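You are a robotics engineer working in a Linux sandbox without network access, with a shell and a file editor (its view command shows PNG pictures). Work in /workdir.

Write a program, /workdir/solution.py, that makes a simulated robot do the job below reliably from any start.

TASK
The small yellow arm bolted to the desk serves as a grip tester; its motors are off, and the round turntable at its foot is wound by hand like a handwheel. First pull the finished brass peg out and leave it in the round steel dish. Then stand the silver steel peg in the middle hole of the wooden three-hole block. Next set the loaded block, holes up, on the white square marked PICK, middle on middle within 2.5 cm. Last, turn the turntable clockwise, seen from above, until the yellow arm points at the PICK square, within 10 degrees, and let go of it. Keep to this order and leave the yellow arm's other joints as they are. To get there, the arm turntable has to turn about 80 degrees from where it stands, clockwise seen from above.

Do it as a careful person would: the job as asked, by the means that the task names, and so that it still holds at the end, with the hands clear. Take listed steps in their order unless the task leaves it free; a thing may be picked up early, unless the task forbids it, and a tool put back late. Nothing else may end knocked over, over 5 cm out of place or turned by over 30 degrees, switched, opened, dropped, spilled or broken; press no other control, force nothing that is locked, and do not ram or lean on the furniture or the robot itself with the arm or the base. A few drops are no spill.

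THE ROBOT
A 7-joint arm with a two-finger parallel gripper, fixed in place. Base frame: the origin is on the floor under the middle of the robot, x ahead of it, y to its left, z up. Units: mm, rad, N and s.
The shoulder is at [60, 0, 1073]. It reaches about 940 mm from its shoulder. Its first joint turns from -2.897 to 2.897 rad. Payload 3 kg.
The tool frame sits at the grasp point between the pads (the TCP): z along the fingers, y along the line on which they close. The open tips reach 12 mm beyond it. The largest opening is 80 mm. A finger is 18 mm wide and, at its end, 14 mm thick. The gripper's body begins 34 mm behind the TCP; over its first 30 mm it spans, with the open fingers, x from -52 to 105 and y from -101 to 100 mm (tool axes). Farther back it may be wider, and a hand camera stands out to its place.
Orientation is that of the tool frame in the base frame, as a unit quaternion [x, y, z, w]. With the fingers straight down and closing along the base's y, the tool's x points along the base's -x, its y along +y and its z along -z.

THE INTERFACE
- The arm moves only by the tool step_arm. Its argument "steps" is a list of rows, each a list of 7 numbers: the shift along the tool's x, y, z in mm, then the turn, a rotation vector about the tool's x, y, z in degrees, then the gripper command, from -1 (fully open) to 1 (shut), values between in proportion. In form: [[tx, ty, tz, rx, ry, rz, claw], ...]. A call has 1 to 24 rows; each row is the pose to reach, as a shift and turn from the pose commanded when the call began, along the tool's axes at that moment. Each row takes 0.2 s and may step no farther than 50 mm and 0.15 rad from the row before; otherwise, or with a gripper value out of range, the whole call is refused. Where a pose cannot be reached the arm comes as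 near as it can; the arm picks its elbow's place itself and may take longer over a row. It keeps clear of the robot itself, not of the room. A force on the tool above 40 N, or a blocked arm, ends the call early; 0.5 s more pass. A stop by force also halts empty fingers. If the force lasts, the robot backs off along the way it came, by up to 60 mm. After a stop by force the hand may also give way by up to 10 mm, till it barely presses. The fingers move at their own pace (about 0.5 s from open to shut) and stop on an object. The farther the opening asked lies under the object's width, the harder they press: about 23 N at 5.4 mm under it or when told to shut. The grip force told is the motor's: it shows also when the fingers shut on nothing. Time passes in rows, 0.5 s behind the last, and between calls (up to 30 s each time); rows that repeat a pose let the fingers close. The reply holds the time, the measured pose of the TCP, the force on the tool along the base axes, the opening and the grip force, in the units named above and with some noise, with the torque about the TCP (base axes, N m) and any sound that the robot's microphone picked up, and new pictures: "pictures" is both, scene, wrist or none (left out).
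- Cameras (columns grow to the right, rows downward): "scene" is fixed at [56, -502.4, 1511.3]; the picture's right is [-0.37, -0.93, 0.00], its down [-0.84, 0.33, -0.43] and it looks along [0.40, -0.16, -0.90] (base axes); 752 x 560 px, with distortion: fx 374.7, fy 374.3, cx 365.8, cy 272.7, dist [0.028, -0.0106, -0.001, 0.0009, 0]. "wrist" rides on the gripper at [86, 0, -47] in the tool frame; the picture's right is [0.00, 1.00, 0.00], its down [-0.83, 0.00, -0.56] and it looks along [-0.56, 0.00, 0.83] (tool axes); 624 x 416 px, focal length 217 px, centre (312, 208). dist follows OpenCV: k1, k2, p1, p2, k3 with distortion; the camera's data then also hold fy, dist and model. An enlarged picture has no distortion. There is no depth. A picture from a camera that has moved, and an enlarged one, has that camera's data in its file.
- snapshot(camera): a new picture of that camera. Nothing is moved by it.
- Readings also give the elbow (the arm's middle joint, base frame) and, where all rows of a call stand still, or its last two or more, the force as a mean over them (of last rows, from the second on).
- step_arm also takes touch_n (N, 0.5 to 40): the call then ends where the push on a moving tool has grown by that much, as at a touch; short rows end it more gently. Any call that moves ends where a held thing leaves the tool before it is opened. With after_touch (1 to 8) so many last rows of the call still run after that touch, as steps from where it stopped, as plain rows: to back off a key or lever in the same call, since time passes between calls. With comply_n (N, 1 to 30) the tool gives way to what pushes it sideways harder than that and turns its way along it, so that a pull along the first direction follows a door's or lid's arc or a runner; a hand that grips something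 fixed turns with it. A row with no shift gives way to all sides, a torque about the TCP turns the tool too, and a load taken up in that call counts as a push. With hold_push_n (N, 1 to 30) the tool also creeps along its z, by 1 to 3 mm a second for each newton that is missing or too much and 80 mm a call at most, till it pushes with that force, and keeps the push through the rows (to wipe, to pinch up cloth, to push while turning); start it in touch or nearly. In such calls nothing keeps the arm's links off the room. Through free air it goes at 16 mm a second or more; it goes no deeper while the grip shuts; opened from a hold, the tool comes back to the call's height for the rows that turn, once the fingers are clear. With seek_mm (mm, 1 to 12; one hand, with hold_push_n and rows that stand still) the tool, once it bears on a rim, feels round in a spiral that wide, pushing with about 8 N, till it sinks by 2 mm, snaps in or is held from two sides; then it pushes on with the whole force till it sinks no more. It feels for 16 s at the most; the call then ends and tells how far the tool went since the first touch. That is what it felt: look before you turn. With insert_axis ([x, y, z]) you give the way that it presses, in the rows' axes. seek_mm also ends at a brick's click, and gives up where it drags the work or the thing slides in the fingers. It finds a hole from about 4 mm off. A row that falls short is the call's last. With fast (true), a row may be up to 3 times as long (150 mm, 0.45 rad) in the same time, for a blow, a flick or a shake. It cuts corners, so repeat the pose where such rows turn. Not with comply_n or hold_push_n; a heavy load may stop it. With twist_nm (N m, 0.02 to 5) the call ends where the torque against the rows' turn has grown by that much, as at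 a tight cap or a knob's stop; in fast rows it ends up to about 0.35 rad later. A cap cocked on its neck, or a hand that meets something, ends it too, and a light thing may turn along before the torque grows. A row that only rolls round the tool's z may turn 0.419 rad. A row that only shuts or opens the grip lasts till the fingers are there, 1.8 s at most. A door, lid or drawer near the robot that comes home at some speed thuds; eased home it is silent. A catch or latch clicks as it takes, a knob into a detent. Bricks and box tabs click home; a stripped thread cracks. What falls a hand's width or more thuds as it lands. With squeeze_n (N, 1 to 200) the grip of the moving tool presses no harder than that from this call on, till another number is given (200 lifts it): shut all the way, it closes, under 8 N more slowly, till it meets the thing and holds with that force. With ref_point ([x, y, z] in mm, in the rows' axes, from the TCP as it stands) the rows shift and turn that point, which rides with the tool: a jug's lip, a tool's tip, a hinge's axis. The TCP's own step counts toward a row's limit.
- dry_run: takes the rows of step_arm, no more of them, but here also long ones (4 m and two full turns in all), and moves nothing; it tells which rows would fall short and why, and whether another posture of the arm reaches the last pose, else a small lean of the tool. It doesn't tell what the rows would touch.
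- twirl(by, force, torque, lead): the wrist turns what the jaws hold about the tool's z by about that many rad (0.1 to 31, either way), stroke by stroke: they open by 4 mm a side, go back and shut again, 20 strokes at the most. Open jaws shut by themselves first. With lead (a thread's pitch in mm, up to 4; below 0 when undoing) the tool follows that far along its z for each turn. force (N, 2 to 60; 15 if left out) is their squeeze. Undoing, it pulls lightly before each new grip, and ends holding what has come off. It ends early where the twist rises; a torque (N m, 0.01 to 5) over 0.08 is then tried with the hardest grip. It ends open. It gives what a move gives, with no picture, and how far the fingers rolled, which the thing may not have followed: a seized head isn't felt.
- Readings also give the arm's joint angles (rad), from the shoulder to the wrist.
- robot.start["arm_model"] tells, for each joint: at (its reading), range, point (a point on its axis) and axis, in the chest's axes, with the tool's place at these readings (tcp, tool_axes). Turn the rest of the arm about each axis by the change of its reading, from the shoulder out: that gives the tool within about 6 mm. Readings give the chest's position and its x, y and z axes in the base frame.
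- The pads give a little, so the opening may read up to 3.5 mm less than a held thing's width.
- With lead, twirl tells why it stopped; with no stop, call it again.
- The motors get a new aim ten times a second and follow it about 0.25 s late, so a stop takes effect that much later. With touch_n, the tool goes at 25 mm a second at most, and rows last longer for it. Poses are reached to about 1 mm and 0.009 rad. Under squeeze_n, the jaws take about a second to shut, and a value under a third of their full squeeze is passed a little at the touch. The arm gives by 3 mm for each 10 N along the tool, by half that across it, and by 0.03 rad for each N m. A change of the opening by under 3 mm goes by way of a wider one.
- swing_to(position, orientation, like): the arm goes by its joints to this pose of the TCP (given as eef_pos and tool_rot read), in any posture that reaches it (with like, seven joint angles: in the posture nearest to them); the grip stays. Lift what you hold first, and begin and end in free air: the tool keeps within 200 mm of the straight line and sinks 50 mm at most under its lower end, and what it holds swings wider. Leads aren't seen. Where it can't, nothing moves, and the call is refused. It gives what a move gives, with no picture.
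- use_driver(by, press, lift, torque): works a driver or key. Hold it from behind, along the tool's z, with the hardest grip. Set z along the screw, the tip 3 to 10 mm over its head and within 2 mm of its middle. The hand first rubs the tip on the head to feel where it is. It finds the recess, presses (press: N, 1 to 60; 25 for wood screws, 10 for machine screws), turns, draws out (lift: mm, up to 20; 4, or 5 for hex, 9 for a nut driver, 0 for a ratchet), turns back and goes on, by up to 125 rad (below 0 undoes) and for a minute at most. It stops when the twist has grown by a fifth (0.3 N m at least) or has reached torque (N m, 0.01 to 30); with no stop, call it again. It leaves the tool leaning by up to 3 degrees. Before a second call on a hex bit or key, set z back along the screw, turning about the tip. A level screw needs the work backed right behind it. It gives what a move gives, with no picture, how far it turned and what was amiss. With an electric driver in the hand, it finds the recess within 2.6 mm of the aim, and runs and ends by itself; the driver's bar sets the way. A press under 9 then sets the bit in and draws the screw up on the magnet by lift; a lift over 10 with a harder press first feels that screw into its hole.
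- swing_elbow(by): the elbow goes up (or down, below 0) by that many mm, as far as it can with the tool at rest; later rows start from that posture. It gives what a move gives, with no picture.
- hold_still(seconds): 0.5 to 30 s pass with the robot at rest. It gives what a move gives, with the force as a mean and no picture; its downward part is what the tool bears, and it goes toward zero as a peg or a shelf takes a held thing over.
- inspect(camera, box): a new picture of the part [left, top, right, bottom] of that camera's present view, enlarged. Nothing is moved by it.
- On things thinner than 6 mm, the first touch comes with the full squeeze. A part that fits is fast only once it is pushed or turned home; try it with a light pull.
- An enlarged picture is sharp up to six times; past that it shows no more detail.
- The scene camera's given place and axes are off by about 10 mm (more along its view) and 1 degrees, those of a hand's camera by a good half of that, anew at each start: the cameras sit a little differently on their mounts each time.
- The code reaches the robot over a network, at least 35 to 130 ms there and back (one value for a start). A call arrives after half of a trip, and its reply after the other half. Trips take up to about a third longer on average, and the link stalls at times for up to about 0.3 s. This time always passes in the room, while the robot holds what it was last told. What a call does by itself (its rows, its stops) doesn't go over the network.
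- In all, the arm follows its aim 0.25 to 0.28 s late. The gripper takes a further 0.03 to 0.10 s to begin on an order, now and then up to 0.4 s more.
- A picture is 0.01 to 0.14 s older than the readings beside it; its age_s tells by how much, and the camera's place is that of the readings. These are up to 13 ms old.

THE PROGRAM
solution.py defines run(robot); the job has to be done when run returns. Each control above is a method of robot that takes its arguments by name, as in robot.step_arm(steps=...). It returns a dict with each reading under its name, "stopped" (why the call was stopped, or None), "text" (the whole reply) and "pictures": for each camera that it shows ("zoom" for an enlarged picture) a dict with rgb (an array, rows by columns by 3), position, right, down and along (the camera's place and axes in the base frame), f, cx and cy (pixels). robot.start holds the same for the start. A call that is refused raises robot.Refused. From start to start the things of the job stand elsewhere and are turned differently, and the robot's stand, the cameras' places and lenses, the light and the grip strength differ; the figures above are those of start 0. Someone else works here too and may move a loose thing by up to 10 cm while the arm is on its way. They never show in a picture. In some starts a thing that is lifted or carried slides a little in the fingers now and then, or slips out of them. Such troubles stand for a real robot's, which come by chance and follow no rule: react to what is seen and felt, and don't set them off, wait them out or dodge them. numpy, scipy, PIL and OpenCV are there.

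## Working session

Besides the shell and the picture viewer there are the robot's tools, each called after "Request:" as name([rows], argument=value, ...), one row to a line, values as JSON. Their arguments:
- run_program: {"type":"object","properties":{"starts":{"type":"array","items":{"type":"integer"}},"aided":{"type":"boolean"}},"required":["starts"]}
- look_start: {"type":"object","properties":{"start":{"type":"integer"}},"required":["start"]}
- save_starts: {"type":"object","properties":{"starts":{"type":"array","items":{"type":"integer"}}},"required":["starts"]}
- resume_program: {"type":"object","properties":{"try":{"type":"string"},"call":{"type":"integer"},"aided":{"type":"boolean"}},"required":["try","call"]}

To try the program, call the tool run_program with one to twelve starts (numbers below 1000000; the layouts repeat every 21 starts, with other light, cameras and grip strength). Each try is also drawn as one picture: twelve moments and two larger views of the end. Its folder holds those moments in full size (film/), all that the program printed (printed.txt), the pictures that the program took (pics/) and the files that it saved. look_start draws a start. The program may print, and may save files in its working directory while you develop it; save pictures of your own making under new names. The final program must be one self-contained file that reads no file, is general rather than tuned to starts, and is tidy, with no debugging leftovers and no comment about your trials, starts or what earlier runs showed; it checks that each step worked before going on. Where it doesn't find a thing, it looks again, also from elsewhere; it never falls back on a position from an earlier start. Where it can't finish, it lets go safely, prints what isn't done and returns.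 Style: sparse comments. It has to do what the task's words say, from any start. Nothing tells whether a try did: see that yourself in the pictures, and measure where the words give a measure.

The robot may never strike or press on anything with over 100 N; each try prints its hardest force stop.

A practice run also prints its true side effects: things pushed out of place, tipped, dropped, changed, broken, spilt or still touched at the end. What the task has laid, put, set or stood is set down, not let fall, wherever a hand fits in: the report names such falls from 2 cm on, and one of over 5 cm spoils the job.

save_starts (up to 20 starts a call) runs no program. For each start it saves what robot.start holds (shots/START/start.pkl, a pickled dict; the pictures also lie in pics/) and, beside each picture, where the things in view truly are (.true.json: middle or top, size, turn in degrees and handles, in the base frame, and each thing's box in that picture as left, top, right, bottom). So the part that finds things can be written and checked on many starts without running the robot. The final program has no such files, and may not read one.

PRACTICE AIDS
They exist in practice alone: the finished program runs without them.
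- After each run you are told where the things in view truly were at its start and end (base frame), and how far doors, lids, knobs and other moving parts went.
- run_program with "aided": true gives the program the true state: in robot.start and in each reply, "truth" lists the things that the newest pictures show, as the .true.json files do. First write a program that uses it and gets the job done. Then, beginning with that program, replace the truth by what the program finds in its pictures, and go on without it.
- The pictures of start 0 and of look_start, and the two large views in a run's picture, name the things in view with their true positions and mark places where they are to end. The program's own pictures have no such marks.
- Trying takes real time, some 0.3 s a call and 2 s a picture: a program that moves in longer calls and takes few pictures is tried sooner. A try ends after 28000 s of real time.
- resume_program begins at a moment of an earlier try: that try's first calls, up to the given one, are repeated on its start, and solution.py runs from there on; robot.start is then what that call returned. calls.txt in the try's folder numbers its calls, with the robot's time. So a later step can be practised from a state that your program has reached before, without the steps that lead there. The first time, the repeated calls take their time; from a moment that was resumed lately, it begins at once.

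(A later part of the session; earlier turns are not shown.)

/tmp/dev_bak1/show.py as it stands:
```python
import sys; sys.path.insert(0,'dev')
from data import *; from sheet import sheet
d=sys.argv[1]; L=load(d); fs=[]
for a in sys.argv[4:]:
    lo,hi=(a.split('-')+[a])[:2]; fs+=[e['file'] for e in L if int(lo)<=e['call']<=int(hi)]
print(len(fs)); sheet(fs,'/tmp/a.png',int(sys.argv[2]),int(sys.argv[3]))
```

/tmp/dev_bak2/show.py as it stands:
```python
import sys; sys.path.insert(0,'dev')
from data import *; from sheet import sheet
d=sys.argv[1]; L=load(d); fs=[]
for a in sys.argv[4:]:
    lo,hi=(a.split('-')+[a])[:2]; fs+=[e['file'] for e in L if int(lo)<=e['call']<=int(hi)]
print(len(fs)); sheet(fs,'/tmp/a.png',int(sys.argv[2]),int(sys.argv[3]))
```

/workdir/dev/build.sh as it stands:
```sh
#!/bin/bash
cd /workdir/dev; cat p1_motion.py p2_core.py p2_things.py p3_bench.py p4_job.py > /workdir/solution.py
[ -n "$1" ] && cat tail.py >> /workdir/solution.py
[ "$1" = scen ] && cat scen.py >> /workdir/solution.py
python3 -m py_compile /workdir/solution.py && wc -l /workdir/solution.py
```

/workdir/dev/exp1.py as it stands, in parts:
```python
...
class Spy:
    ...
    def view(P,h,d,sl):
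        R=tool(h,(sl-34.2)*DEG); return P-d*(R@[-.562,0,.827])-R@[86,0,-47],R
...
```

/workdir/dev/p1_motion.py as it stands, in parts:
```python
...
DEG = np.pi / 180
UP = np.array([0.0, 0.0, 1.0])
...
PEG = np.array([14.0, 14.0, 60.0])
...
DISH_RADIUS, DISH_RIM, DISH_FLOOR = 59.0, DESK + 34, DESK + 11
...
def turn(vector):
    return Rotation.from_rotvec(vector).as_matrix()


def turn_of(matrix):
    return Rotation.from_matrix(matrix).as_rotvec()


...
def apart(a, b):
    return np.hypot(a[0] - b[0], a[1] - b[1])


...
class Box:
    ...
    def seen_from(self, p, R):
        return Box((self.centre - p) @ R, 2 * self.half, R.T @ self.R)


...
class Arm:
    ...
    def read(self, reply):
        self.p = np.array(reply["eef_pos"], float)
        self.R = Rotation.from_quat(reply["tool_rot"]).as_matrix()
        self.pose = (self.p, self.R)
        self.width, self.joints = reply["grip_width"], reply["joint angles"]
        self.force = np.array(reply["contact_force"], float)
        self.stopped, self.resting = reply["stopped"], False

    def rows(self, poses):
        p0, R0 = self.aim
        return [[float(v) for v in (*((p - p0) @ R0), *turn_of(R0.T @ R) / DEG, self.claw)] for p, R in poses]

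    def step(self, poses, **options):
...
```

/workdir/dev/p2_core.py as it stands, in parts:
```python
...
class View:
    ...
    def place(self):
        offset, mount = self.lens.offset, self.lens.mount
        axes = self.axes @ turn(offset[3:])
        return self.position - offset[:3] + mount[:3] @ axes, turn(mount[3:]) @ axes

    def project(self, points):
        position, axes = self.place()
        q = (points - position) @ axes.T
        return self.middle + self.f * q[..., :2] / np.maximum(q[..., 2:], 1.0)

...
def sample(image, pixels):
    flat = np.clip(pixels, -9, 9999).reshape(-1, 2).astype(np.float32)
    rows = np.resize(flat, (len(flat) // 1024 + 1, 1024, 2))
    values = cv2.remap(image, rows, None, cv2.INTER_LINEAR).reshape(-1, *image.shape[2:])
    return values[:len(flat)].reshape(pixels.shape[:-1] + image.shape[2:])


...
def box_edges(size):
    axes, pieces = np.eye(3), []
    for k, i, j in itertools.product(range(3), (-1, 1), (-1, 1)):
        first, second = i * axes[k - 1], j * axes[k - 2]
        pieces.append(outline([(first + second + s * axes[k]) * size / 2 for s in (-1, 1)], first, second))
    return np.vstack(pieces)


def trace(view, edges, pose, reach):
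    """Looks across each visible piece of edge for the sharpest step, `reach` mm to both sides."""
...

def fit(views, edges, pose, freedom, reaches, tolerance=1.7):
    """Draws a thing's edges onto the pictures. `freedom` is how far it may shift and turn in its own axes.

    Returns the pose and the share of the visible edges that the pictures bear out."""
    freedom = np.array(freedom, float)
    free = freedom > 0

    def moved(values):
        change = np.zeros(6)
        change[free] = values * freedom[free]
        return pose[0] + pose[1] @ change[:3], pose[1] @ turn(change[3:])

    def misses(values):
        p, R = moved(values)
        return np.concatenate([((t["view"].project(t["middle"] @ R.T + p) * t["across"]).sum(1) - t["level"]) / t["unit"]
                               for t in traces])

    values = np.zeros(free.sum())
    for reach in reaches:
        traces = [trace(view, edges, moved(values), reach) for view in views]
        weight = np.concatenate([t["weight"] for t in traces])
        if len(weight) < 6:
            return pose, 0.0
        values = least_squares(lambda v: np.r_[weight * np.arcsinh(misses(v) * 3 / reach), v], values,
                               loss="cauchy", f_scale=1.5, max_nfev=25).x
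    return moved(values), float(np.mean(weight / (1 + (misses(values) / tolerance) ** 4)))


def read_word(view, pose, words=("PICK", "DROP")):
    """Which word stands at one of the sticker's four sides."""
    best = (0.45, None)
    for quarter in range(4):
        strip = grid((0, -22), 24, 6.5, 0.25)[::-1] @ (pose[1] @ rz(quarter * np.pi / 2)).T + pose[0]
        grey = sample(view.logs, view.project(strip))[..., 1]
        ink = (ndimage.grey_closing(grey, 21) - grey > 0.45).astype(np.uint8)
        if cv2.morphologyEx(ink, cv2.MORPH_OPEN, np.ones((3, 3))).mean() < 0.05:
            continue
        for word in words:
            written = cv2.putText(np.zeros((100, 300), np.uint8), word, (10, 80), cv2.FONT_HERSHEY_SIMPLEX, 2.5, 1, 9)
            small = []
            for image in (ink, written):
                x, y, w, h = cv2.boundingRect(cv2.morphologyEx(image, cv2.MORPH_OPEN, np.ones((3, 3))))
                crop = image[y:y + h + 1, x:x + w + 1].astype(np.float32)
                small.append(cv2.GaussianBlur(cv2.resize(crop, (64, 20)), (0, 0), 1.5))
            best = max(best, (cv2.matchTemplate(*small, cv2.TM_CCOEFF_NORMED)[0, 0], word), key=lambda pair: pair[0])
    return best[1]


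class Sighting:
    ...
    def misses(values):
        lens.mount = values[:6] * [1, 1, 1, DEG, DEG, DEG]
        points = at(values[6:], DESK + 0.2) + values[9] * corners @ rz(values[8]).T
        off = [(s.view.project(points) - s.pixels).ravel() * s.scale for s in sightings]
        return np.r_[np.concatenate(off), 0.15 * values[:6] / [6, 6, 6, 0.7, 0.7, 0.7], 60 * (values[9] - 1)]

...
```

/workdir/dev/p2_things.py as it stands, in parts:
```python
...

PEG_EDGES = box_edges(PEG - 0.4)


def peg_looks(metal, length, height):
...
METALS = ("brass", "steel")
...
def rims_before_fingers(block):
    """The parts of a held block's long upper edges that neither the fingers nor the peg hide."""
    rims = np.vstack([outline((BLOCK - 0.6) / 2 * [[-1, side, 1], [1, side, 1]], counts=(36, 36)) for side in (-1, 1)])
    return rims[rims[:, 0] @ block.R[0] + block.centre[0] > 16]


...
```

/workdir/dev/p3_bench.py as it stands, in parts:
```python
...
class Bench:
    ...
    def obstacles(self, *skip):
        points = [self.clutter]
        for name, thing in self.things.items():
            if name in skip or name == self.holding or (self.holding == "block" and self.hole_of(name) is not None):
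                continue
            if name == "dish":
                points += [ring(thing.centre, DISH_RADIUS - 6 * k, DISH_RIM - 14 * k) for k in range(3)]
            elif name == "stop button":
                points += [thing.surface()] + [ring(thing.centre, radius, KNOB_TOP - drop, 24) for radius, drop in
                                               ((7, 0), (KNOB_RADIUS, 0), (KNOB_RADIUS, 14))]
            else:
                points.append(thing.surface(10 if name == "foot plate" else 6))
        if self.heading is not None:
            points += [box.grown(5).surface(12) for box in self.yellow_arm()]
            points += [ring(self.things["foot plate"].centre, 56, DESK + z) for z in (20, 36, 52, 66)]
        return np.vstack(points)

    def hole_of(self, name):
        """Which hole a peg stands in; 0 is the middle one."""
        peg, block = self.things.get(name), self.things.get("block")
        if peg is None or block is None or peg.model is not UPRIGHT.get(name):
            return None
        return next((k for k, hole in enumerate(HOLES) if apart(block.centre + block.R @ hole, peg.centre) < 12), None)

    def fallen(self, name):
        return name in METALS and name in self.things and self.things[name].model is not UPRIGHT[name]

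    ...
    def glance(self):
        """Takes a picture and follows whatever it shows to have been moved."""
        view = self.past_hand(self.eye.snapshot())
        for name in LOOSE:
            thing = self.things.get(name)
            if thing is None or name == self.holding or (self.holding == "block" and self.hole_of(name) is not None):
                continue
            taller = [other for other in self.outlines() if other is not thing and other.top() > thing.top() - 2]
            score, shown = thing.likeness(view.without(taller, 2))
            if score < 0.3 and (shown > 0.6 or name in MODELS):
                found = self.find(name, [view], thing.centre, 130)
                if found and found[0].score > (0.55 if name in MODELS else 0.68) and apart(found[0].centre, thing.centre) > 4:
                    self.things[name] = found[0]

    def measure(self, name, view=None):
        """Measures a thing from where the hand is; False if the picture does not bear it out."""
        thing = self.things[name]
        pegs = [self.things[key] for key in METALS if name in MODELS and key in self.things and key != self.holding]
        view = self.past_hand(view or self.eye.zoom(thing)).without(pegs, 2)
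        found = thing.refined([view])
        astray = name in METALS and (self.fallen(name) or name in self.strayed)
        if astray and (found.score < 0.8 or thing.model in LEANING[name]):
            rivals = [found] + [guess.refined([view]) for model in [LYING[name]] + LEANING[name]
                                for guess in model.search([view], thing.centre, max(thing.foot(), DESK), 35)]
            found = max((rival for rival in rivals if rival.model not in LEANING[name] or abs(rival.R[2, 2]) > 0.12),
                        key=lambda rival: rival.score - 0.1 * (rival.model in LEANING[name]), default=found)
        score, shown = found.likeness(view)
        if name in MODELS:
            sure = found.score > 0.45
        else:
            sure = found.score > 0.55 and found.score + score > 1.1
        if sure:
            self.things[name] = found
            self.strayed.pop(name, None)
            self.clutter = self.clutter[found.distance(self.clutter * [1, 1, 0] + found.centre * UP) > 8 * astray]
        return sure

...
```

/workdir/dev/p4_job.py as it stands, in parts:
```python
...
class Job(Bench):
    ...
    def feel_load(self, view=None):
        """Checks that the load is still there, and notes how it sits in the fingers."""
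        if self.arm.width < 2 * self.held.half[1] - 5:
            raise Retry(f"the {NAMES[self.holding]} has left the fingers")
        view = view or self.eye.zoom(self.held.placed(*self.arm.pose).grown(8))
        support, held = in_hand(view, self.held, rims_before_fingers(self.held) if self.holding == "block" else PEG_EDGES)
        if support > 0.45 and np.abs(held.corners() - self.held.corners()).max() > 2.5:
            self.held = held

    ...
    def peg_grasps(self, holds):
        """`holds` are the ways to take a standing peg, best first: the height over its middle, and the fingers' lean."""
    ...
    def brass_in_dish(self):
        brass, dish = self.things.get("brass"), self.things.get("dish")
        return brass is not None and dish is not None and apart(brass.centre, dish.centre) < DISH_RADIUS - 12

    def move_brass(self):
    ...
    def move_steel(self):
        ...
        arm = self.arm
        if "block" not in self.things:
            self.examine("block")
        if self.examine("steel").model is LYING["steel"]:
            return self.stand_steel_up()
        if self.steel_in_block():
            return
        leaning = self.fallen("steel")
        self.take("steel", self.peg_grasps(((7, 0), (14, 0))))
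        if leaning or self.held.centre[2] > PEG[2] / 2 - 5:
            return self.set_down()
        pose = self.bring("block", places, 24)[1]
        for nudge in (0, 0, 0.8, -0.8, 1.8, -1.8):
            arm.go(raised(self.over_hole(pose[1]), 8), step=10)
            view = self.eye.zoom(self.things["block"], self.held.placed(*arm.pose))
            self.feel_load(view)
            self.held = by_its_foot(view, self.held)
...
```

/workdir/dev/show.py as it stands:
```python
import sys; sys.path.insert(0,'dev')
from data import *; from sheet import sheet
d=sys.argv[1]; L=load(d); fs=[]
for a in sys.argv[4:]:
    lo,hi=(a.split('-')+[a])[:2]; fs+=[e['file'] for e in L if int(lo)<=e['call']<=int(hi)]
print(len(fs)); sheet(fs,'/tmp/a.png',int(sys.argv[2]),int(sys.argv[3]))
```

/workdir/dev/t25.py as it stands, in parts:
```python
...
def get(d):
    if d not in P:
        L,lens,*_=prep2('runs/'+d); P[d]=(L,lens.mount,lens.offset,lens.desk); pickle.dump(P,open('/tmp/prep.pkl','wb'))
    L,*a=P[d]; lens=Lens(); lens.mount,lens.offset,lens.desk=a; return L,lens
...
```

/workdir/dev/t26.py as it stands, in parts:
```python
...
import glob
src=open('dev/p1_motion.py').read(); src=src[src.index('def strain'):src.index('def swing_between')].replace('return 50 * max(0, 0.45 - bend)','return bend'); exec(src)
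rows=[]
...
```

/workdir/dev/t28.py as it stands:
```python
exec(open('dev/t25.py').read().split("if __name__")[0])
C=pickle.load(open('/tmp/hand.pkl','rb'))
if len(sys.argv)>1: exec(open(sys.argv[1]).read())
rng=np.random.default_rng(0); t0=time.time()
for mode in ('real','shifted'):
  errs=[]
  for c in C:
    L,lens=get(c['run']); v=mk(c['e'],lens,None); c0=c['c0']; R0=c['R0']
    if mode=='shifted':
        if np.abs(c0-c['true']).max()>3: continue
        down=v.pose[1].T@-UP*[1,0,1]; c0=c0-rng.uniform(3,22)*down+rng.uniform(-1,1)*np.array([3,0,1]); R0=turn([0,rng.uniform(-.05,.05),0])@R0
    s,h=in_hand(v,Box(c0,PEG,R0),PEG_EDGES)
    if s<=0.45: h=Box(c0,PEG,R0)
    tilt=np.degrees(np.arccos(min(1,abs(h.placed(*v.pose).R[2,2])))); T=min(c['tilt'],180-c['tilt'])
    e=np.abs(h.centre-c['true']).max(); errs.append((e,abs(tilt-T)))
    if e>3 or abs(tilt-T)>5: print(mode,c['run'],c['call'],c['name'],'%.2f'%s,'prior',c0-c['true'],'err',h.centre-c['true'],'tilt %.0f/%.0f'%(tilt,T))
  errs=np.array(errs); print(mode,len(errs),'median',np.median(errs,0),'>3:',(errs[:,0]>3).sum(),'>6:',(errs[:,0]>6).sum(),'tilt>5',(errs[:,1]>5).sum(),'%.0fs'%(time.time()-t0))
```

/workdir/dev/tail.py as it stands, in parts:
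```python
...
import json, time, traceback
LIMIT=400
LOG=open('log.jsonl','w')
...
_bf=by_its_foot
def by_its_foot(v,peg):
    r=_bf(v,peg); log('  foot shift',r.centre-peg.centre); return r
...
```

View /tmp/a.png

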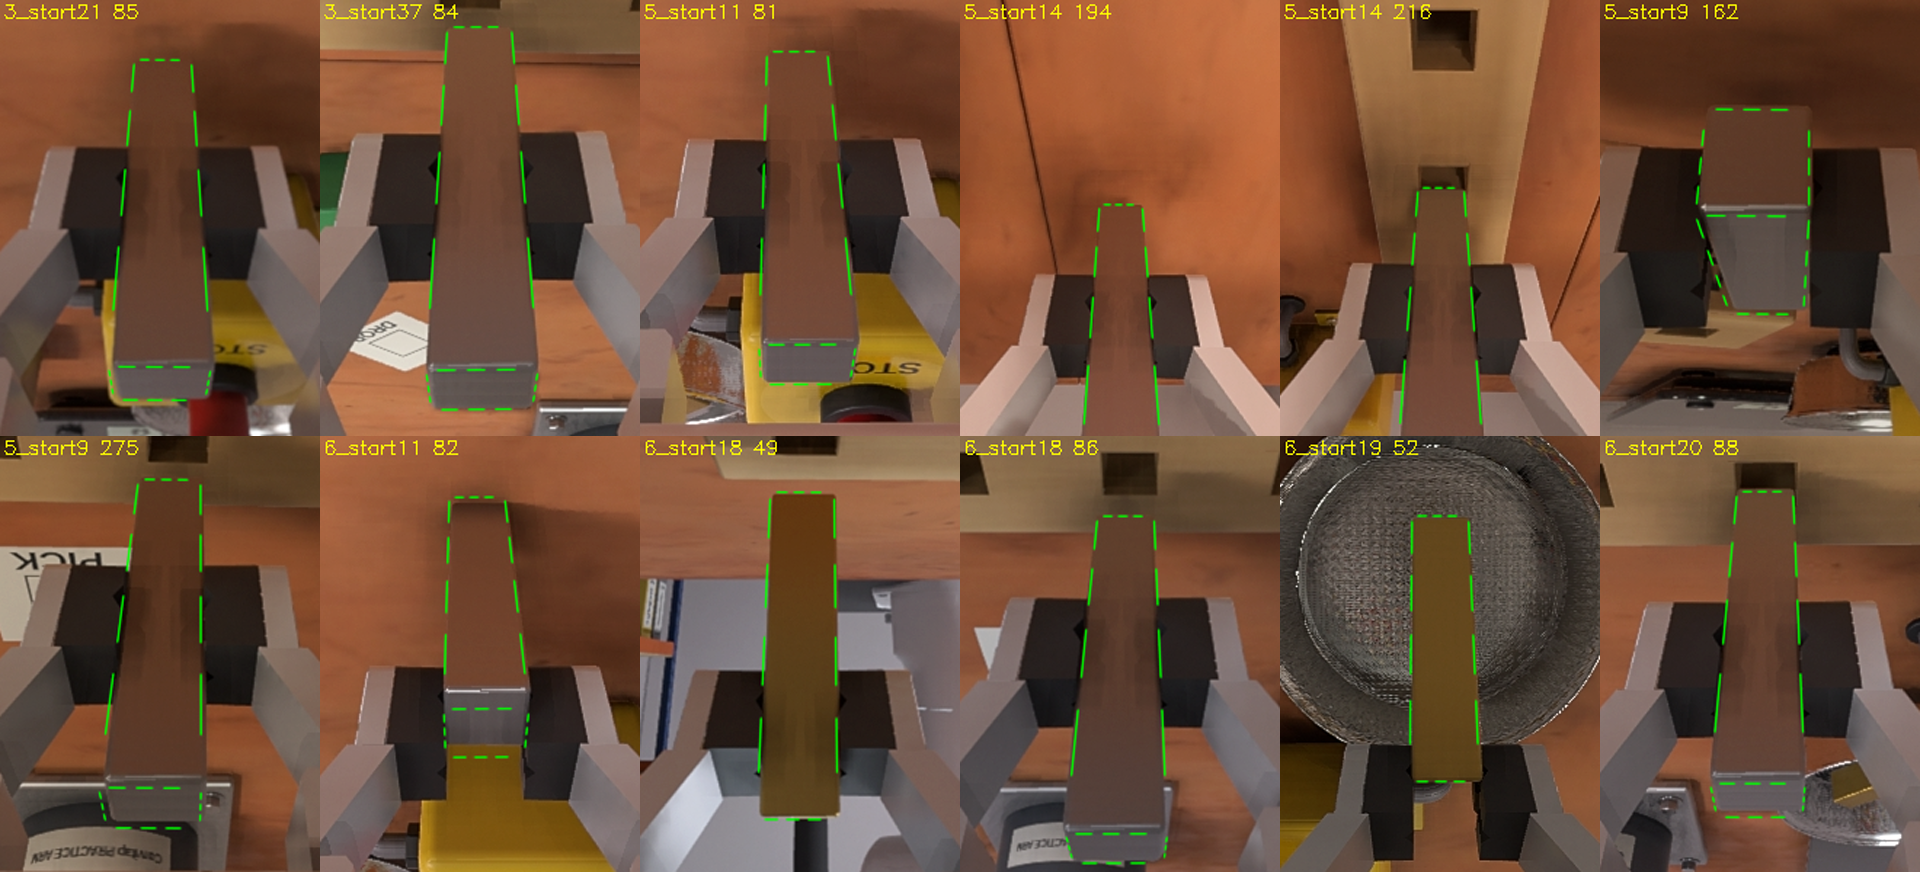

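```bash
cd /workdir; cat > dev/ih1.py <<'EOF'
PEG_EDGES_=PEG_EDGES
def in_hand(view, held, edges):
    p, R = view.pose
    down = R.T @ -UP * [1, 0, 1]
    z=edges[:, :2, 2].mean(1)
    groups=[edges[z>29],edges[z<-29],edges[abs(z)<29]]
    logs=cv2.GaussianBlur(view.logs,(0,0),1.2)
    maps=[]
    for dx,dy,k in ((1,0,(1,9)),(0,1,(11,1))):
        g=np.linalg.norm(cv2.blur(cv2.Sobel(logs,cv2.CV_32F,dx,dy)/8,k),axis=2)
        g=cv2.dilate(g,np.ones((k[1]==1 and 3 or 1,k[0]==1 and 3 or 1)))
        maps.append(g/(g+SAT))
    slide,side=(a.ravel() for a in np.meshgrid(np.arange(-4,34,0.5),np.arange(-9,9.1,0.75)))
    shifts=slide[:,None]*down+side[:,None]*np.cross(down,[0,1,0])
    eye=(view.place()[0]-p)@R
    best=[]
    for pivot in (0,.04,-.04,.08,-.08,*[s*a for a in (.13,.19,.25,.32,.4,.48,.56) for s in(-1,1)]):
        T=turn([0,pivot,0]); A=T@held.R; centres=T@held.centre+shifts; total=0
        for g in groups:
            e=g@A.T; mid=e[:,:2].mean(1); pts=centres[:,None]+mid
            sight=eye-pts; facing=np.einsum('nkd,hnd->hnk',e[:,2:],sight).max(2)>0.04*np.linalg.norm(sight,axis=2)
            across=np.abs(e[:,1,1]-e[:,0,1])>1
            px=view.project(p+pts@R.T)
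            v=np.where(across,sample(maps[1],px),sample(maps[0],px))
            total=total+((v*facing).sum(1)+0.3*0.01)/(facing.sum(1)+0.01)/3
        total=total-D0*(np.hypot(slide,side)>1.6)-DS*abs(side)-DP*min(abs(pivot),.25)-DP2*abs(pivot)
        i=total.argmax(); best.append((total[i],Box(centres[i],2*held.half,A)))
    return max(best,key=lambda b:b[0])[0]+.3,max(best,key=lambda b:b[0])[1]
SAT,D0,DS,DP,DP2=[float(x) for x in os.environ.get('PAR','0.02 0.02 0.003 0.3 0.05').split()]
EOF
python3 dev/t28.py dev/ih1.py
```

```text
real 013_start21 85 steel peg 1.03 prior [ 0.3  -0.09 -0.2 ] err [ 4.8  -0.09 -0.7 ] tilt 0/0
real 013_start23 86 steel peg 1.09 prior [-0.11 -0.02  0.09] err [ 1.42 -0.02  4.08] tilt 0/0
real 013_start24 84 steel peg 1.05 prior [ 0.2   0.36 -0.8 ] err [3.19 0.36 4.7 ] tilt 0/0
real 013_start27 54 brass peg 1.09 prior [ -7.98   0.16 -11.1 ] err [-3.22  0.16  1.31] tilt 72/64
real 013_start27 83 steel peg 1.00 prior [-0.01 -0.36  0.1 ] err [-0.01 -0.36  4.1 ] tilt 0/0
real 013_start27 87 steel peg 1.06 prior [ 0.32  0.3  -0.5 ] err [5.41 0.3  1.78] tilt 11/0
real 013_start27 92 steel peg 1.11 prior [-0.1  0.1  0.5] err [3.5  0.1  2.78] tilt 11/0
real 015_start10 121 steel peg 1.14 prior [-0.2   0.63 -0.2 ] err [ 4.31  0.63 -0.68] tilt 0/0
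real 015_start14 81 steel peg 1.17 prior [ -3.29  -0.7  -21.19] err [-3.29 -0.7   2.31] tilt 0/3
real 015_start14 194 steel peg 0.96 prior [ 0.7  -0.12 -0.2 ] err [-1.61 -0.12 19.8 ] tilt 0/0
real 015_start14 198 steel peg 1.07 prior [ 0.68 -0.44  0.7 ] err [ 0.68 -0.44 24.7 ] tilt 0/0
real 015_start14 203 steel peg 1.06 prior [0.38 0.46 0.4 ] err [0.39 0.46 9.9 ] tilt 0/0
real 015_start14 208 steel peg 1.03 prior [ 0.53 -0.2  -0.19] err [-0.55 -0.2   9.77] tilt 2/0
real 015_start14 216 steel peg 1.02 prior [ 0.18 -0.34  0.2 ] err [-0.57 -0.34 10.7 ] tilt 0/0
real 015_start14 224 steel peg 1.03 prior [0.62 0.09 0.3 ] err [0.32 0.09 8.28] tilt 2/0
real 015_start9 275 steel peg 1.15 prior [0.96 0.62 0.6 ] err [3.54 0.62 0.21] tilt 2/0
real 016_start11 82 steel peg 1.10 prior [ -7.04   0.1  -20.79] err [-2.76  0.1   3.7 ] tilt 2/5
real 016_start15 85 steel peg 1.12 prior [ 0.2  -0.12 -0.  ] err [ 3.46 -0.12  0.05] tilt 2/0
real 016_start18 86 steel peg 1.11 prior [ 0.29 -0.3  -0.2 ] err [ 5.78 -0.3  -0.66] tilt 2/0
real 016_start19 52 brass peg 1.09 prior [ -9.37   0.45 -12.51] err [-4.13  0.45  3.57] tilt 63/56
real 016_start9 172 steel peg 1.16 prior [0.58 0.16 0.  ] err [ 4.33  0.16 -0.48] tilt 0/0
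real 117 median [0.68 0.17] >3: 21 >6: 6 tilt>5 4 112s
shifted 013_start21 85 steel peg 1.04 prior [  1.68  -0.09 -14.27] err [ 4.68 -0.09 -0.77] tilt 0/0
shifted 013_start23 82 steel peg 1.02 prior [ 2.2   0.05 -5.01] err [2.19 0.05 4.04] tilt 2/0
shifted 013_start23 86 steel peg 1.09 prior [-0.64 -0.02 -8.75] err [ 3.2  -0.02  3.22] tilt 3/0
shifted 013_start23 91 steel peg 1.10 prior [ 1.39  0.59 -4.93] err [2.41 0.59 3.  ] tilt 12/0
shifted 013_start23 99 steel peg 1.10 prior [ -0.88   0.38 -15.03] err [-1.64  0.38  3.91] tilt 14/0
shifted 013_start24 84 steel peg 1.05 prior [  2.56   0.36 -12.25] err [2.53 0.36 3.75] tilt 2/0
shifted 013_start27 83 steel peg 1.01 prior [ -0.99  -0.36 -14.52] err [-2.38 -0.36  3.71] tilt 10/0
shifted 013_start27 87 steel peg 1.05 prior [ -1.28   0.3  -20.96] err [4.44 0.3  2.  ] tilt 12/0
shifted 013_start27 92 steel peg 1.11 prior [ 1.9   0.1  -3.43] err [3.22 0.1  3.04] tilt 13/0
shifted 013_start37 84 steel peg 1.12 prior [  0.96  -0.04 -11.14] err [ 4.71 -0.04 -0.64] tilt 3/0
shifted 015_start10 121 steel peg 1.13 prior [ -2.42   0.63 -21.68] err [ 3.49  0.63 -0.65] tilt 1/0
shifted 015_start14 194 steel peg 0.95 prior [  2.64  -0.12 -10.41] err [-1.95 -0.12 19.58] tilt 1/0
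shifted 015_start14 198 steel peg 1.01 prior [ -0.1   -0.44 -20.78] err [ 0.65 -0.44  9.22] tilt 0/0
shifted 015_start14 203 steel peg 1.07 prior [  2.47   0.46 -13.19] err [2.47 0.46 8.81] tilt 2/0
shifted 015_start14 208 steel peg 1.04 prior [  3.06  -0.2  -10.1 ] err [ 2.19 -0.2   6.9 ] tilt 2/0
shifted 015_start14 216 steel peg 1.01 prior [ -0.33  -0.34 -18.6 ] err [ 0.17 -0.34 10.37] tilt 1/0
shifted 015_start14 224 steel peg 1.04 prior [-0.17  0.09 -3.15] err [-0.24  0.09  8.85] tilt 2/0
shifted 015_start9 203 steel peg 1.18 prior [ -8.05  -0.48 -21.77] err [-3.54 -0.48  1.99] tilt 88/90
shifted 015_start9 275 steel peg 1.16 prior [ 3.42  0.62 -9.09] err [ 4.92  0.62 -0.59] tilt 0/0
shifted 016_start15 81 steel peg 1.06 prior [ -2.1   -0.33 -18.42] err [ 3.08 -0.33 -0.89] tilt 1/0
shifted 016_start15 85 steel peg 1.13 prior [  0.11  -0.12 -19.65] err [ 3.78 -0.12 -0.14] tilt 2/0
shifted 016_start18 86 steel peg 1.10 prior [ -0.42  -0.3  -19.3 ] err [ 4.08 -0.3   3.2 ] tilt 1/0
shifted 016_start20 83 steel peg 1.12 prior [  1.62  -0.2  -15.73] err [ 5.38 -0.2  -0.78] tilt 5/0
shifted 016_start7 270 steel peg 1.19 prior [16.02 -0.5  -2.97] err [ 3.33 -0.5  -2.48] tilt 2/0
shifted 016_start9 172 steel peg 1.14 prior [ -0.18   0.16 -16.09] err [ 3.84  0.16 -0.53] tilt 1/0
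shifted 111 median [1.29 1.51] >3: 25 >6: 6 tilt>5 6 226s
```

```bash
cd /workdir; cat > dev/ih2.py <<'EOF'
def borne_out(view, edges, pose):
    t = trace(view, edges, pose, 1.2)
    miss = ((view.project(t["middle"] @ pose[1].T + pose[0]) * t["across"]).sum(1) - t["level"]) / t["unit"]
    return ((t["weight"] / (1 + (miss / 1.2) ** 4)).sum() + 0.05) / (len(miss) + 0.1)
def in_hand(view, held, edges):
    p, R = view.pose
    z=edges[:, :2, 2].mean(1)
    groups=[g@held.R.T for g in (edges[z>29],edges[z<-29],edges[abs(z)<29])]
    edges = edges @ held.R.T
    down = R.T @ -UP * [1, 0, 1]

    def trial(slide, pivot, play, give, reaches, doubt, side=0):
        swung = R @ turn([0, pivot, 0])
        freedom = (play, 0.7, play, 0.004, give, 0)
        pose, support = fit([view], edges, (p + swung @ (held.centre + slide * down+side*np.cross(down,[0,1,0])), swung), freedom, reaches, 1.2)
        support=W*support+(1-W)*np.mean([borne_out(view,g,pose) for g in groups])
        box=Box(pose[0], 2 * held.half, pose[1] @ held.R).seen_from(p, R)
        return support - doubt-DS*np.linalg.norm(np.cross(box.centre-held.centre,down)), box

    trials = [trial(0, 0, 0.6, 0, (2, 1.2), 0)]
    if trials[0][0] < 0.88:
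        trials += [trial(slide, 0, 1.5, GIVE, (2.5, 1.2), 0.04) for slide in (-3, 1.5, *range(3, 34, 3))]
    if max(support for support, _ in trials) < 0.8:
        trials += [trial(slide, side*pivot, 3, 0.04, (3.5, 2, 1.2), DP+DP2*pivot) for slide in (0, 6, 12, 18, 24)
                   for pivot in (0.05, 0.16, 0.28, 0.42, 0.6) for side in (-1, 1)]
    return max(trials, key=lambda found: found[0])
W,GIVE,DS,DP,DP2=[float(x) for x in os.environ.get('PAR','0.3 0.01 0.005 0.08 0.4').split()]
EOF
(python3 dev/t28.py dev/ih2.py > /tmp/o1.txt &  PAR="0.3 0.0 0.01 0.1 0.6" python3 dev/t28.py dev/ih2.py > /tmp/o2.txt; wait); cat /tmp/o1.txt; echo; cat /tmp/o2.txt
```

```text
real 015_start14 216 steel peg 0.76 prior [ 0.18 -0.34  0.2 ] err [-3.79  0.33  2.98] tilt 0/0
real 016_start11 82 steel peg 0.74 prior [ -7.04   0.1  -20.79] err [ 0.41  0.44 -6.71] tilt 0/5
real 016_start19 52 brass peg 0.63 prior [ -9.37   0.45 -12.51] err [-3.39  0.23  2.81] tilt 72/56
real 016_start7 234 steel peg 0.79 prior [-0.08  0.5  -0.08] err [-6.28  0.07  4.  ] tilt 25/24
real 117 median [0.6  0.19] >3: 4 >6: 2 tilt>5 1 127s
shifted 013_start21 85 steel peg 0.72 prior [  1.68  -0.09 -14.27] err [ 5.73 -0.07 -1.34] tilt 1/0
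shifted 015_start11 52 brass peg 0.84 prior [ 5.8  -0.52 -3.87] err [ 5.11 -0.22 -1.84] tilt 66/64
shifted 015_start14 194 steel peg 0.71 prior [  2.64  -0.12 -10.41] err [-3.24  0.    1.17] tilt 4/0
shifted 015_start14 216 steel peg 0.77 prior [ -0.33  -0.34 -18.6 ] err [-3.71  0.33  2.23] tilt 2/0
shifted 016_start18 49 brass peg 0.86 prior [-1.48 -0.01 -4.48] err [ 3.34  0.23 -0.73] tilt 2/0
shifted 111 median [0.9  1.49] >3: 5 >6: 0 tilt>5 0 335s

real 016_start11 82 steel peg 0.63 prior [ -7.04   0.1  -20.79] err [-3.96  0.11  3.08] tilt 6/5
real 016_start19 52 brass peg 0.49 prior [ -9.37   0.45 -12.51] err [-3.39  0.23  2.81] tilt 72/56
real 117 median [0.59 0.15] >3: 2 >6: 0 tilt>5 1 157s
shifted 013_start21 85 steel peg 0.62 prior [  1.68  -0.09 -14.27] err [0.17 0.24 4.87] tilt 0/0
shifted 015_start11 52 brass peg 0.84 prior [ 5.8  -0.52 -3.87] err [ 5.11 -0.22 -1.84] tilt 66/64
shifted 015_start14 172 steel peg 0.79 prior [18.91 -0.04 -6.7 ] err [-3.66 -0.17  1.01] tilt 1/0
shifted 015_start14 216 steel peg 0.75 prior [ -0.33  -0.34 -18.6 ] err [-3.69  0.33  2.22] tilt 2/0
shifted 015_start9 275 steel peg 0.73 prior [ 3.42  0.62 -9.09] err [3.59 0.67 4.85] tilt 6/0
shifted 016_start18 49 brass peg 0.85 prior [-1.48 -0.01 -4.48] err [ 3.35  0.23 -0.73] tilt 2/0
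shifted 016_start20 83 steel peg 0.80 prior [  1.62  -0.2  -15.73] err [ 2.08 -0.37 -3.48] tilt 3/0
shifted 016_start7 234 steel peg 0.71 prior [ 16.52   0.5  -13.5 ] err [ 3.07  0.37 -2.48] tilt 22/24
shifted 111 median [0.91 1.49] >3: 8 >6: 0 tilt>5 1 430s
```

```bash
cd /workdir; cat > dev/ih3.py <<'EOF'
src=open('dev/p2_core.py').read(); src=src[src.index('def fit('):src.index('def read_word')]
exec(src.replace('tolerance=1.7)','tolerance=1.7, least=0)').replace('float(np.mean(weight / (1 + (misses(values) / tolerance) ** 4)))','float(np.sum(weight / (1 + (misses(values) / tolerance) ** 4)) / max(len(weight), least))'))
z=PEG_EDGES[:, :2, 2].mean(1)
E=np.vstack([PEG_EDGES]+[PEG_EDGES[z>29],PEG_EDGES[z<-29]]*int(os.environ.get('REP',1)))
def in_hand(view, held, edges):
    p, R = view.pose
    edges = E @ held.R.T
    down = R.T @ -UP * [1, 0, 1]

    def trial(slide, pivot, play, reaches, doubt):
        swung = R @ turn([0, pivot, 0])
        freedom = (play, 0.7, play, 0.004, 0.04*bool(pivot), 0)
        pose, support = fit([view], edges, (p + swung @ (held.centre + slide * down), swung), freedom, reaches, 1.2, LEAST)
        box=Box(pose[0], 2 * held.half, pose[1] @ held.R).seen_from(p, R)
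        return support - doubt-DS*np.linalg.norm(np.cross(box.centre-held.centre,down)), box

    trials = [trial(0, 0, 0.6, (2, 1.2), 0)]
    if trials[0][0] < 0.88:
        trials += [trial(slide, 0, 1.5, (2.5, 1.2), 0.04) for slide in (-3, 1.5, *range(3, 34, 3))]
    if max(support for support, _ in trials) < 0.8:
        trials += [trial(slide, side*pivot, 3, (3.5, 2, 1.2), DP+DP2*pivot) for slide in (0, 6, 12, 18, 24)
                   for pivot in (0.05, 0.16, 0.28, 0.42, 0.6) for side in (-1, 1)]
    return max(trials, key=lambda found: found[0])
LEAST,DS,DP,DP2=[float(x) for x in os.environ.get('PAR','0 0.01 0.1 0.6').split()]
EOF
(REP=0 PAR="16 0.01 0.1 0.6" python3 dev/t28.py dev/ih3.py > /tmp/o1.txt &  REP=1 PAR="22 0.01 0.1 0.6" python3 dev/t28.py dev/ih3.py > /tmp/o2.txt; wait); cat /tmp/o1.txt; echo; cat /tmp/o2.txt
```

```text
real 013_start27 87 steel peg 0.72 prior [ 0.32  0.3  -0.5 ] err [0.28 0.13 1.92] tilt 6/0
real 013_start27 92 steel peg 0.67 prior [-0.1  0.1  0.5] err [0.89 0.09 3.21] tilt 0/0
real 015_start14 194 steel peg 0.64 prior [ 0.7  -0.12 -0.2 ] err [-1.67  0.12  5.84] tilt 0/0
real 015_start14 198 steel peg 0.64 prior [ 0.68 -0.44  0.7 ] err [ 1.49 -0.51 24.52] tilt 0/0
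real 015_start14 203 steel peg 0.55 prior [0.38 0.46 0.4 ] err [-0.49  0.53  7.03] tilt 7/0
real 015_start14 208 steel peg 0.60 prior [ 0.53 -0.2  -0.19] err [-0.12 -0.59  7.27] tilt 0/0
real 015_start14 216 steel peg 0.59 prior [ 0.18 -0.34  0.2 ] err [-1.31  0.36  7.06] tilt 9/0
real 015_start14 224 steel peg 0.63 prior [0.62 0.09 0.3 ] err [0.61 0.12 6.42] tilt 0/0
real 016_start11 82 steel peg 0.60 prior [ -7.04   0.1  -20.79] err [-3.96  0.11  3.08] tilt 6/5
real 016_start19 52 brass peg 0.49 prior [ -9.37   0.45 -12.51] err [-7.91  0.36 -8.67] tilt 56/56
real 117 median [0.6  0.15] >3: 9 >6: 6 tilt>5 3 151s
shifted 013_start27 92 steel peg 0.58 prior [ 1.9   0.1  -3.43] err [1.4  0.13 9.76] tilt 2/0
shifted 015_start14 172 steel peg 0.80 prior [18.91 -0.04 -6.7 ] err [-5.93  0.23  2.15] tilt 1/0
shifted 015_start14 194 steel peg 0.50 prior [  2.64  -0.12 -10.41] err [-1.59  0.2   4.75] tilt 1/0
shifted 015_start14 198 steel peg 0.58 prior [ -0.1   -0.44 -20.78] err [ 3.02 -0.6   7.35] tilt 0/0
shifted 015_start14 203 steel peg 0.60 prior [  2.47   0.46 -13.19] err [3.57 0.3  6.62] tilt 2/0
shifted 015_start14 208 steel peg 0.52 prior [  3.06  -0.2  -10.1 ] err [ 1.65 -0.51  6.59] tilt 2/0
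shifted 015_start14 216 steel peg 0.59 prior [ -0.33  -0.34 -18.6 ] err [2.02 0.25 6.2 ] tilt 2/0
shifted 015_start14 224 steel peg 0.61 prior [-0.17  0.09 -3.15] err [ 1.69  0.44 13.75] tilt 2/0
shifted 015_start9 83 steel peg 0.71 prior [  2.58  -0.19 -10.73] err [ 4.27  0.54 -0.69] tilt 2/0
shifted 015_start9 275 steel peg 0.69 prior [ 3.42  0.62 -9.09] err [3.59 0.67 4.85] tilt 6/0
shifted 016_start18 49 brass peg 0.75 prior [-1.48 -0.01 -4.48] err [5.17 0.42 7.02] tilt 2/0
shifted 016_start7 234 steel peg 0.70 prior [ 16.52   0.5  -13.5 ] err [ 3.37  0.33 -2.69] tilt 22/24
shifted 111 median [0.95 1.49] >3: 12 >6: 7 tilt>5 1 497s

real 015_start14 194 steel peg 0.59 prior [ 0.7  -0.12 -0.2 ] err [-2.67  0.18 20.05] tilt 0/0
real 015_start14 198 steel peg 0.64 prior [ 0.68 -0.44  0.7 ] err [ 1.51 -0.5  24.5 ] tilt 0/0
real 015_start14 203 steel peg 0.58 prior [0.38 0.46 0.4 ] err [2.23 0.53 7.11] tilt 0/0
real 015_start14 208 steel peg 0.64 prior [ 0.53 -0.2  -0.19] err [ 0.19 -0.53  6.96] tilt 0/0
real 015_start14 216 steel peg 0.59 prior [ 0.18 -0.34  0.2 ] err [2.29 0.19 6.72] tilt 0/0
real 015_start14 224 steel peg 0.62 prior [0.62 0.09 0.3 ] err [0.65 0.11 6.38] tilt 0/0
real 016_start11 82 steel peg 0.69 prior [ -7.04   0.1  -20.79] err [-3.92  0.05  3.04] tilt 6/5
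real 016_start19 52 brass peg 0.42 prior [ -9.37   0.45 -12.51] err [ -9.37   0.45 -12.51] tilt 56/56
real 117 median [0.6  0.16] >3: 8 >6: 7 tilt>5 0 122s
shifted 013_start21 85 steel peg 0.73 prior [  1.68  -0.09 -14.27] err [ 5.47 -0.05 -1.24] tilt 0/0
shifted 013_start23 82 steel peg 0.79 prior [ 2.2   0.05 -5.01] err [ 4.01 -0.25  0.5 ] tilt 1/0
shifted 013_start27 92 steel peg 0.56 prior [ 1.9   0.1  -3.43] err [1.57 0.13 9.57] tilt 2/0
shifted 013_start37 80 steel peg 0.86 prior [  2.94   0.23 -10.26] err [ 4.41 -0.43 -4.4 ] tilt 0/0
shifted 015_start14 172 steel peg 0.82 prior [18.91 -0.04 -6.7 ] err [-5.85  0.24  2.12] tilt 1/0
shifted 015_start14 194 steel peg 0.50 prior [  2.64  -0.12 -10.41] err [ 2.7  -0.17 23.46] tilt 1/0
shifted 015_start14 198 steel peg 0.59 prior [ -0.1   -0.44 -20.78] err [ 3.1  -0.62  7.28] tilt 0/0
shifted 015_start14 203 steel peg 0.60 prior [  2.47   0.46 -13.19] err [3.54 0.34 6.65] tilt 2/0
shifted 015_start14 208 steel peg 0.56 prior [  3.06  -0.2  -10.1 ] err [ 1.73 -0.51  6.51] tilt 2/0
shifted 015_start14 216 steel peg 0.59 prior [ -0.33  -0.34 -18.6 ] err [2.03 0.26 6.2 ] tilt 2/0
shifted 015_start14 224 steel peg 0.61 prior [-0.17  0.09 -3.15] err [1.3  0.11 6.75] tilt 2/0
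shifted 015_start9 83 steel peg 0.75 prior [  2.58  -0.19 -10.73] err [ 4.29  0.49 -0.69] tilt 2/0
shifted 016_start18 49 brass peg 0.77 prior [-1.48 -0.01 -4.48] err [ 3.37  0.21 -0.75] tilt 2/0
shifted 016_start7 229 steel peg 0.75 prior [10.89  0.11 -3.18] err [-6.99 -0.29  4.09] tilt 2/0
shifted 016_start7 234 steel peg 0.73 prior [ 16.52   0.5  -13.5 ] err [-7.18  0.09  4.58] tilt 25/24
shifted 111 median [0.99 1.47] >3: 15 >6: 9 tilt>5 0 431s
```

```bash
cd /workdir; sed -i 's/v=mk(c\[.e.\],lens,None); c0/v=mk(c["e"],lens,None); v=v.without([HAND[0].placed(*v.pose)],float(os.environ.get("M",1))); c0/' dev/t28.py; sed -i 's/default_rng(0)/default_rng(int(os.environ.get("SEED",0)))/' dev/t28.py
(M=1 PAR="0.3 0.0 0.01 0.1 0.6" python3 dev/t28.py dev/ih2.py > /tmp/o1.txt & M=1 SEED=1 PAR="0.5 0.0 0.008 0.1 0.5" python3 dev/t28.py dev/ih2.py > /tmp/o2.txt; wait); cat /tmp/o1.txt; echo; cat /tmp/o2.txt;  python3 dev/show.py runs/015_start14 3 620 194 198 216
```

```text
real 016_start11 82 steel peg 0.63 prior [ -7.04   0.1  -20.79] err [-3.96  0.11  3.08] tilt 6/5
real 016_start19 52 brass peg 0.49 prior [ -9.37   0.45 -12.51] err [-3.39  0.23  2.81] tilt 72/56
real 117 median [0.58 0.15] >3: 2 >6: 0 tilt>5 1 150s
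shifted 013_start21 85 steel peg 0.62 prior [  1.68  -0.09 -14.27] err [0.17 0.24 4.87] tilt 0/0
shifted 015_start11 52 brass peg 0.84 prior [ 5.8  -0.52 -3.87] err [ 5.11 -0.22 -1.84] tilt 66/64
shifted 015_start14 172 steel peg 0.79 prior [18.91 -0.04 -6.7 ] err [-3.66 -0.17  1.01] tilt 1/0
shifted 015_start14 216 steel peg 0.75 prior [ -0.33  -0.34 -18.6 ] err [-3.69  0.33  2.22] tilt 2/0
shifted 015_start9 275 steel peg 0.76 prior [ 3.42  0.62 -9.09] err [ 5.23  0.62 -0.35] tilt 0/0
shifted 016_start18 49 brass peg 0.85 prior [-1.48 -0.01 -4.48] err [ 3.35  0.23 -0.73] tilt 2/0
shifted 016_start20 83 steel peg 0.80 prior [  1.62  -0.2  -15.73] err [ 2.08 -0.37 -3.48] tilt 3/0
shifted 016_start7 234 steel peg 0.71 prior [ 16.52   0.5  -13.5 ] err [ 3.07  0.37 -2.48] tilt 22/24
shifted 111 median [0.93 1.47] >3: 8 >6: 0 tilt>5 0 439s

real 015_start14 216 steel peg 0.77 prior [ 0.18 -0.34  0.2 ] err [-3.77  0.33  2.97] tilt 0/0
real 016_start11 82 steel peg 0.63 prior [ -7.04   0.1  -20.79] err [-3.96  0.11  3.08] tilt 6/5
real 016_start19 52 brass peg 0.53 prior [ -9.37   0.45 -12.51] err [-3.39  0.23  2.81] tilt 72/56
real 117 median [0.59 0.15] >3: 3 >6: 0 tilt>5 1 134s
shifted 013_start21 85 steel peg 0.75 prior [ -0.25  -0.09 -19.11] err [ -1.13   0.62 -24.07] tilt 0/0
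shifted 015_start9 244 steel peg 0.77 prior [ -1.83  -0.39 -11.08] err [ -5.63  -0.39 -12.25] tilt 89/90
shifted 016_start7 80 steel peg 0.82 prior [  1.1    0.29 -17.77] err [ 2.55  0.47 -4.26] tilt 2/0
shifted 016_start7 229 steel peg 0.72 prior [17.07  0.11 -3.75] err [-5.56 -0.28  3.56] tilt 1/0
shifted 016_start7 234 steel peg 0.74 prior [ 10.27   0.5  -12.48] err [-7.76  0.1   4.76] tilt 26/24
shifted 111 median [0.87 1.36] >3: 5 >6: 3 tilt>5 0 371s
3
```

View /tmp/a.png

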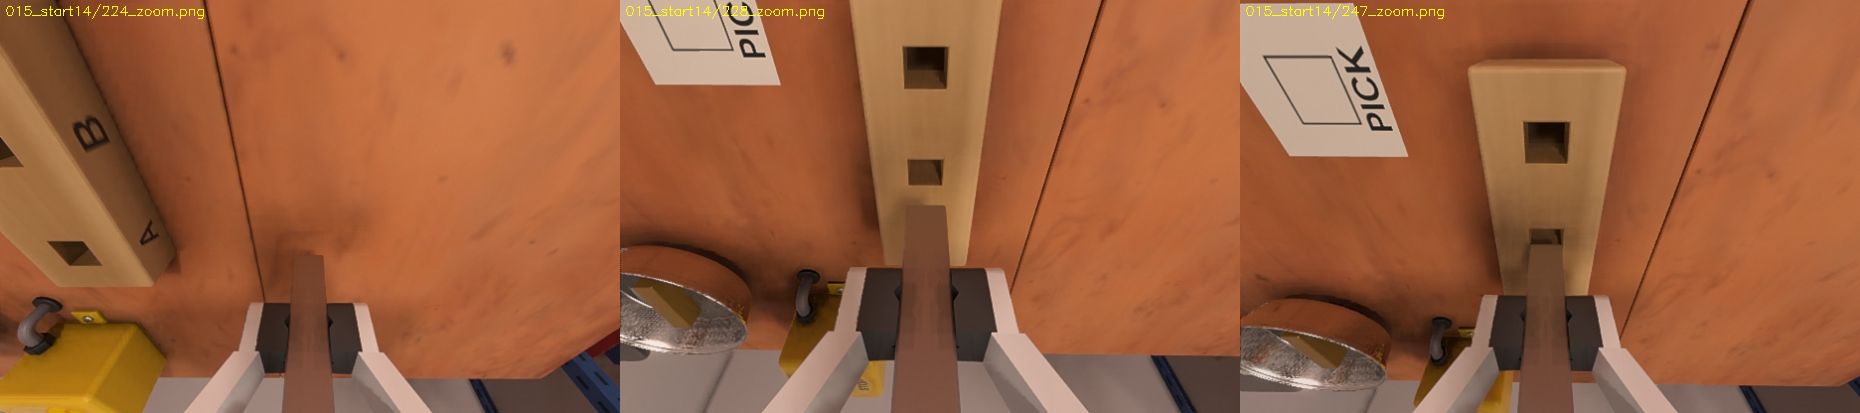

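```bash
cd /workdir; cat > /tmp/e.py <<'EOF'
import sys; sys.path.insert(0,'dev'); from sub import sub
s=open('dev/p2_things.py').read()
old=s[s.index('def in_hand('):s.index('def by_its_foot')]
sub('dev/p2_things.py',[(old,'''def in_hand(view, held, parts):
    """How well the picture bears out the likeliest seat of a held box on the tool, and that seat."""
    p, R = view.pose
    parts = [edges @ held.R.T for edges in parts]
    down = R.T @ -UP * [1, 0, 1]

    def trial(slide, pivot, play, reaches, doubt):
        swung = R @ turn([0, pivot, 0])
        freedom = (play, 0.7, play, 0.004, 0.04 * bool(pivot), 0)
        pose, support = fit([view], np.vstack(parts), (p + swung @ (held.centre + slide * down), swung), freedom, reaches, 1.2)
        seat = Box(pose[0], 2 * held.half, pose[1] @ held.R).seen_from(p, R)
        doubt += 0.01 * np.linalg.norm(np.cross(seat.centre - held.centre, down))
        return 0.3 * support + 0.7 * np.mean([borne_out(view, edges, pose) for edges in parts]) - doubt, seat

    trials = [trial(0, 0, 0.6, (2, 1.2), 0)]
    if trials[0][0] < 0.88:
        trials += [trial(slide, 0, 1.5, (2.5, 1.2), 0.04) for slide in (-3, 1.5, *range(3, 34, 3))]
    if max(support for support, _ in trials) < 0.8:
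        trials += [trial(slide, side * pivot, 3, (3.5, 2, 1.2), 0.1 + 0.6 * pivot) for slide in (0, 6, 12, 18, 24)
                   for pivot in (0.05, 0.16, 0.28, 0.42, 0.6) for side in (-1, 1)]
    return max(trials, key=lambda found: found[0])


'''),
('''PEG_EDGES = box_edges(PEG - 0.4)
''','''PEG_EDGES = box_edges(PEG - 0.4)
PEG_PARTS = [PEG_EDGES[np.trunc(PEG_EDGES[:, :2, 2].mean(1) / 29) == end] for end in (-1, 0, 1)]
'''),
("    return rims[rims[:, 0] @ block.R[0] + block.centre[0] > 16]","    return [rims[rims[:, 0] @ block.R[0] + block.centre[0] > 16]]"),
])
sub('dev/p2_core.py',[('''def read_word(''','''def borne_out(view, edges, pose):
    """The share of these edges that the picture shows at this very pose; a half if they are out of sight."""
    t = trace(view, edges, pose, 1.2)
    miss = ((view.project(t["middle"] @ pose[1].T + pose[0]) * t["across"]).sum(1) - t["level"]) / t["unit"]
    return np.mean(t["weight"] / (1 + (miss / 1.2) ** 4)) if len(miss) else 0.5


def read_word(''')])
sub('dev/p1_motion.py',[('''        p0, R0 = self.aim
        return [[float(v) for v in (*((p - p0) @ R0), *turn_of(R0.T @ R) / DEG, self.claw)] for p, R in poses]
''','''        (p0, R0), rows, last = self.aim, [], np.zeros(3)
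        for p, R in poses:
            short = turn_of(R0.T @ R)
            long = short * (1 - 2 * np.pi / max(np.linalg.norm(short), 1e-9))
            last = short if np.linalg.norm(short - last) <= np.linalg.norm(long - last) else long
            rows.append([float(v) for v in (*((p - p0) @ R0), *last / DEG, self.claw)])
        return rows
''')])
sub('dev/p3_bench.py',[("abs(rival.R[2, 2]) > 0.12","abs(rival.R[2, 2]) > 0.2"),
('''            if thing is None or name == self.holding or (self.holding == "block" and self.hole_of(name) is not None):
''','''            if thing is None or self.carried(name) or self.in_dish(name):
'''),
('''            if name in skip or name == self.holding or (self.holding == "block" and self.hole_of(name) is not None):
''','''            if name in skip or self.carried(name):
'''),
('''    def fallen(self, name):''','''    def in_dish(self, name):
        peg, dish = self.things.get(name), self.things.get("dish")
        return name in METALS and peg is not None and dish is not None and apart(peg.centre, dish.centre) < DISH_RADIUS - 12

    def carried(self, name):
        return name == self.holding or (self.holding == "block" and self.hole_of(name) is not None)

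    def fallen(self, name):'''),
])
sub('dev/p4_job.py',[('if self.holding == "block" else PEG_EDGES)','if self.holding == "block" else PEG_PARTS)'),
('''        brass, dish = self.things.get("brass"), self.things.get("dish")
        return brass is not None and dish is not None and apart(brass.centre, dish.centre) < DISH_RADIUS - 12
''','''        return self.in_dish("brass")
'''),
("self.peg_grasps(((7, 0), (14, 0)))","self.peg_grasps(((7, 0), (14, 0), (14, -20), (14, 20), (20, -25), (20, 25)))"),
])
EOF
python3 /tmp/e.py; sed -i 's/PEG,R0),PEG_EDGES)/PEG,R0),PEG_PARTS)/; s/os.environ.get("M",1)/os.environ.get("M",-30)/' dev/t28.py; sed -i 's/v=v.without(\[HAND\[0\].placed(\*v.pose)\],float(os.environ.get("M",-30))); //' dev/t28.py; SEED=2 python3 dev/t28.py; dev/build.sh dev; sed -i 's/^LIMIT=400/LIMIT=520/' dev/tail.py
```

```text
real 016_start11 82 steel peg 0.63 prior [ -7.04   0.1  -20.79] err [-3.96  0.11  3.08] tilt 6/5
real 016_start19 52 brass peg 0.50 prior [ -9.37   0.45 -12.51] err [-3.39  0.23  2.81] tilt 72/56
real 117 median [0.59 0.15] >3: 2 >6: 0 tilt>5 1 127s
shifted 013_start24 53 brass peg 0.83 prior [ 5.35  0.12 -4.99] err [ 3.12 -0.   -1.04] tilt 65/64
shifted 013_start34 53 brass peg 0.81 prior [ 7.88 -0.29 -8.18] err [ 4.26 -0.21 -1.76] tilt 64/64
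shifted 015_start12 126 steel peg 0.65 prior [  1.67  -0.17 -19.93] err [ 3.05  0.02 -4.58] tilt 2/0
shifted 015_start14 168 steel peg 0.68 prior [ 0.21 -0.02 -9.85] err [ 0.6  -0.06 -4.36] tilt 89/90
shifted 016_start7 53 brass peg 0.83 prior [ 7.47 -0.08 -6.77] err [ 4.99  0.15 -1.85] tilt 62/64
shifted 016_start9 172 steel peg 0.80 prior [  1.63   0.16 -17.28] err [ 4.19  0.26 -0.51] tilt 2/0
shifted 111 median [0.96 1.4 ] >3: 6 >6: 0 tilt>5 0 357s
1652 /workdir/solution.py
```

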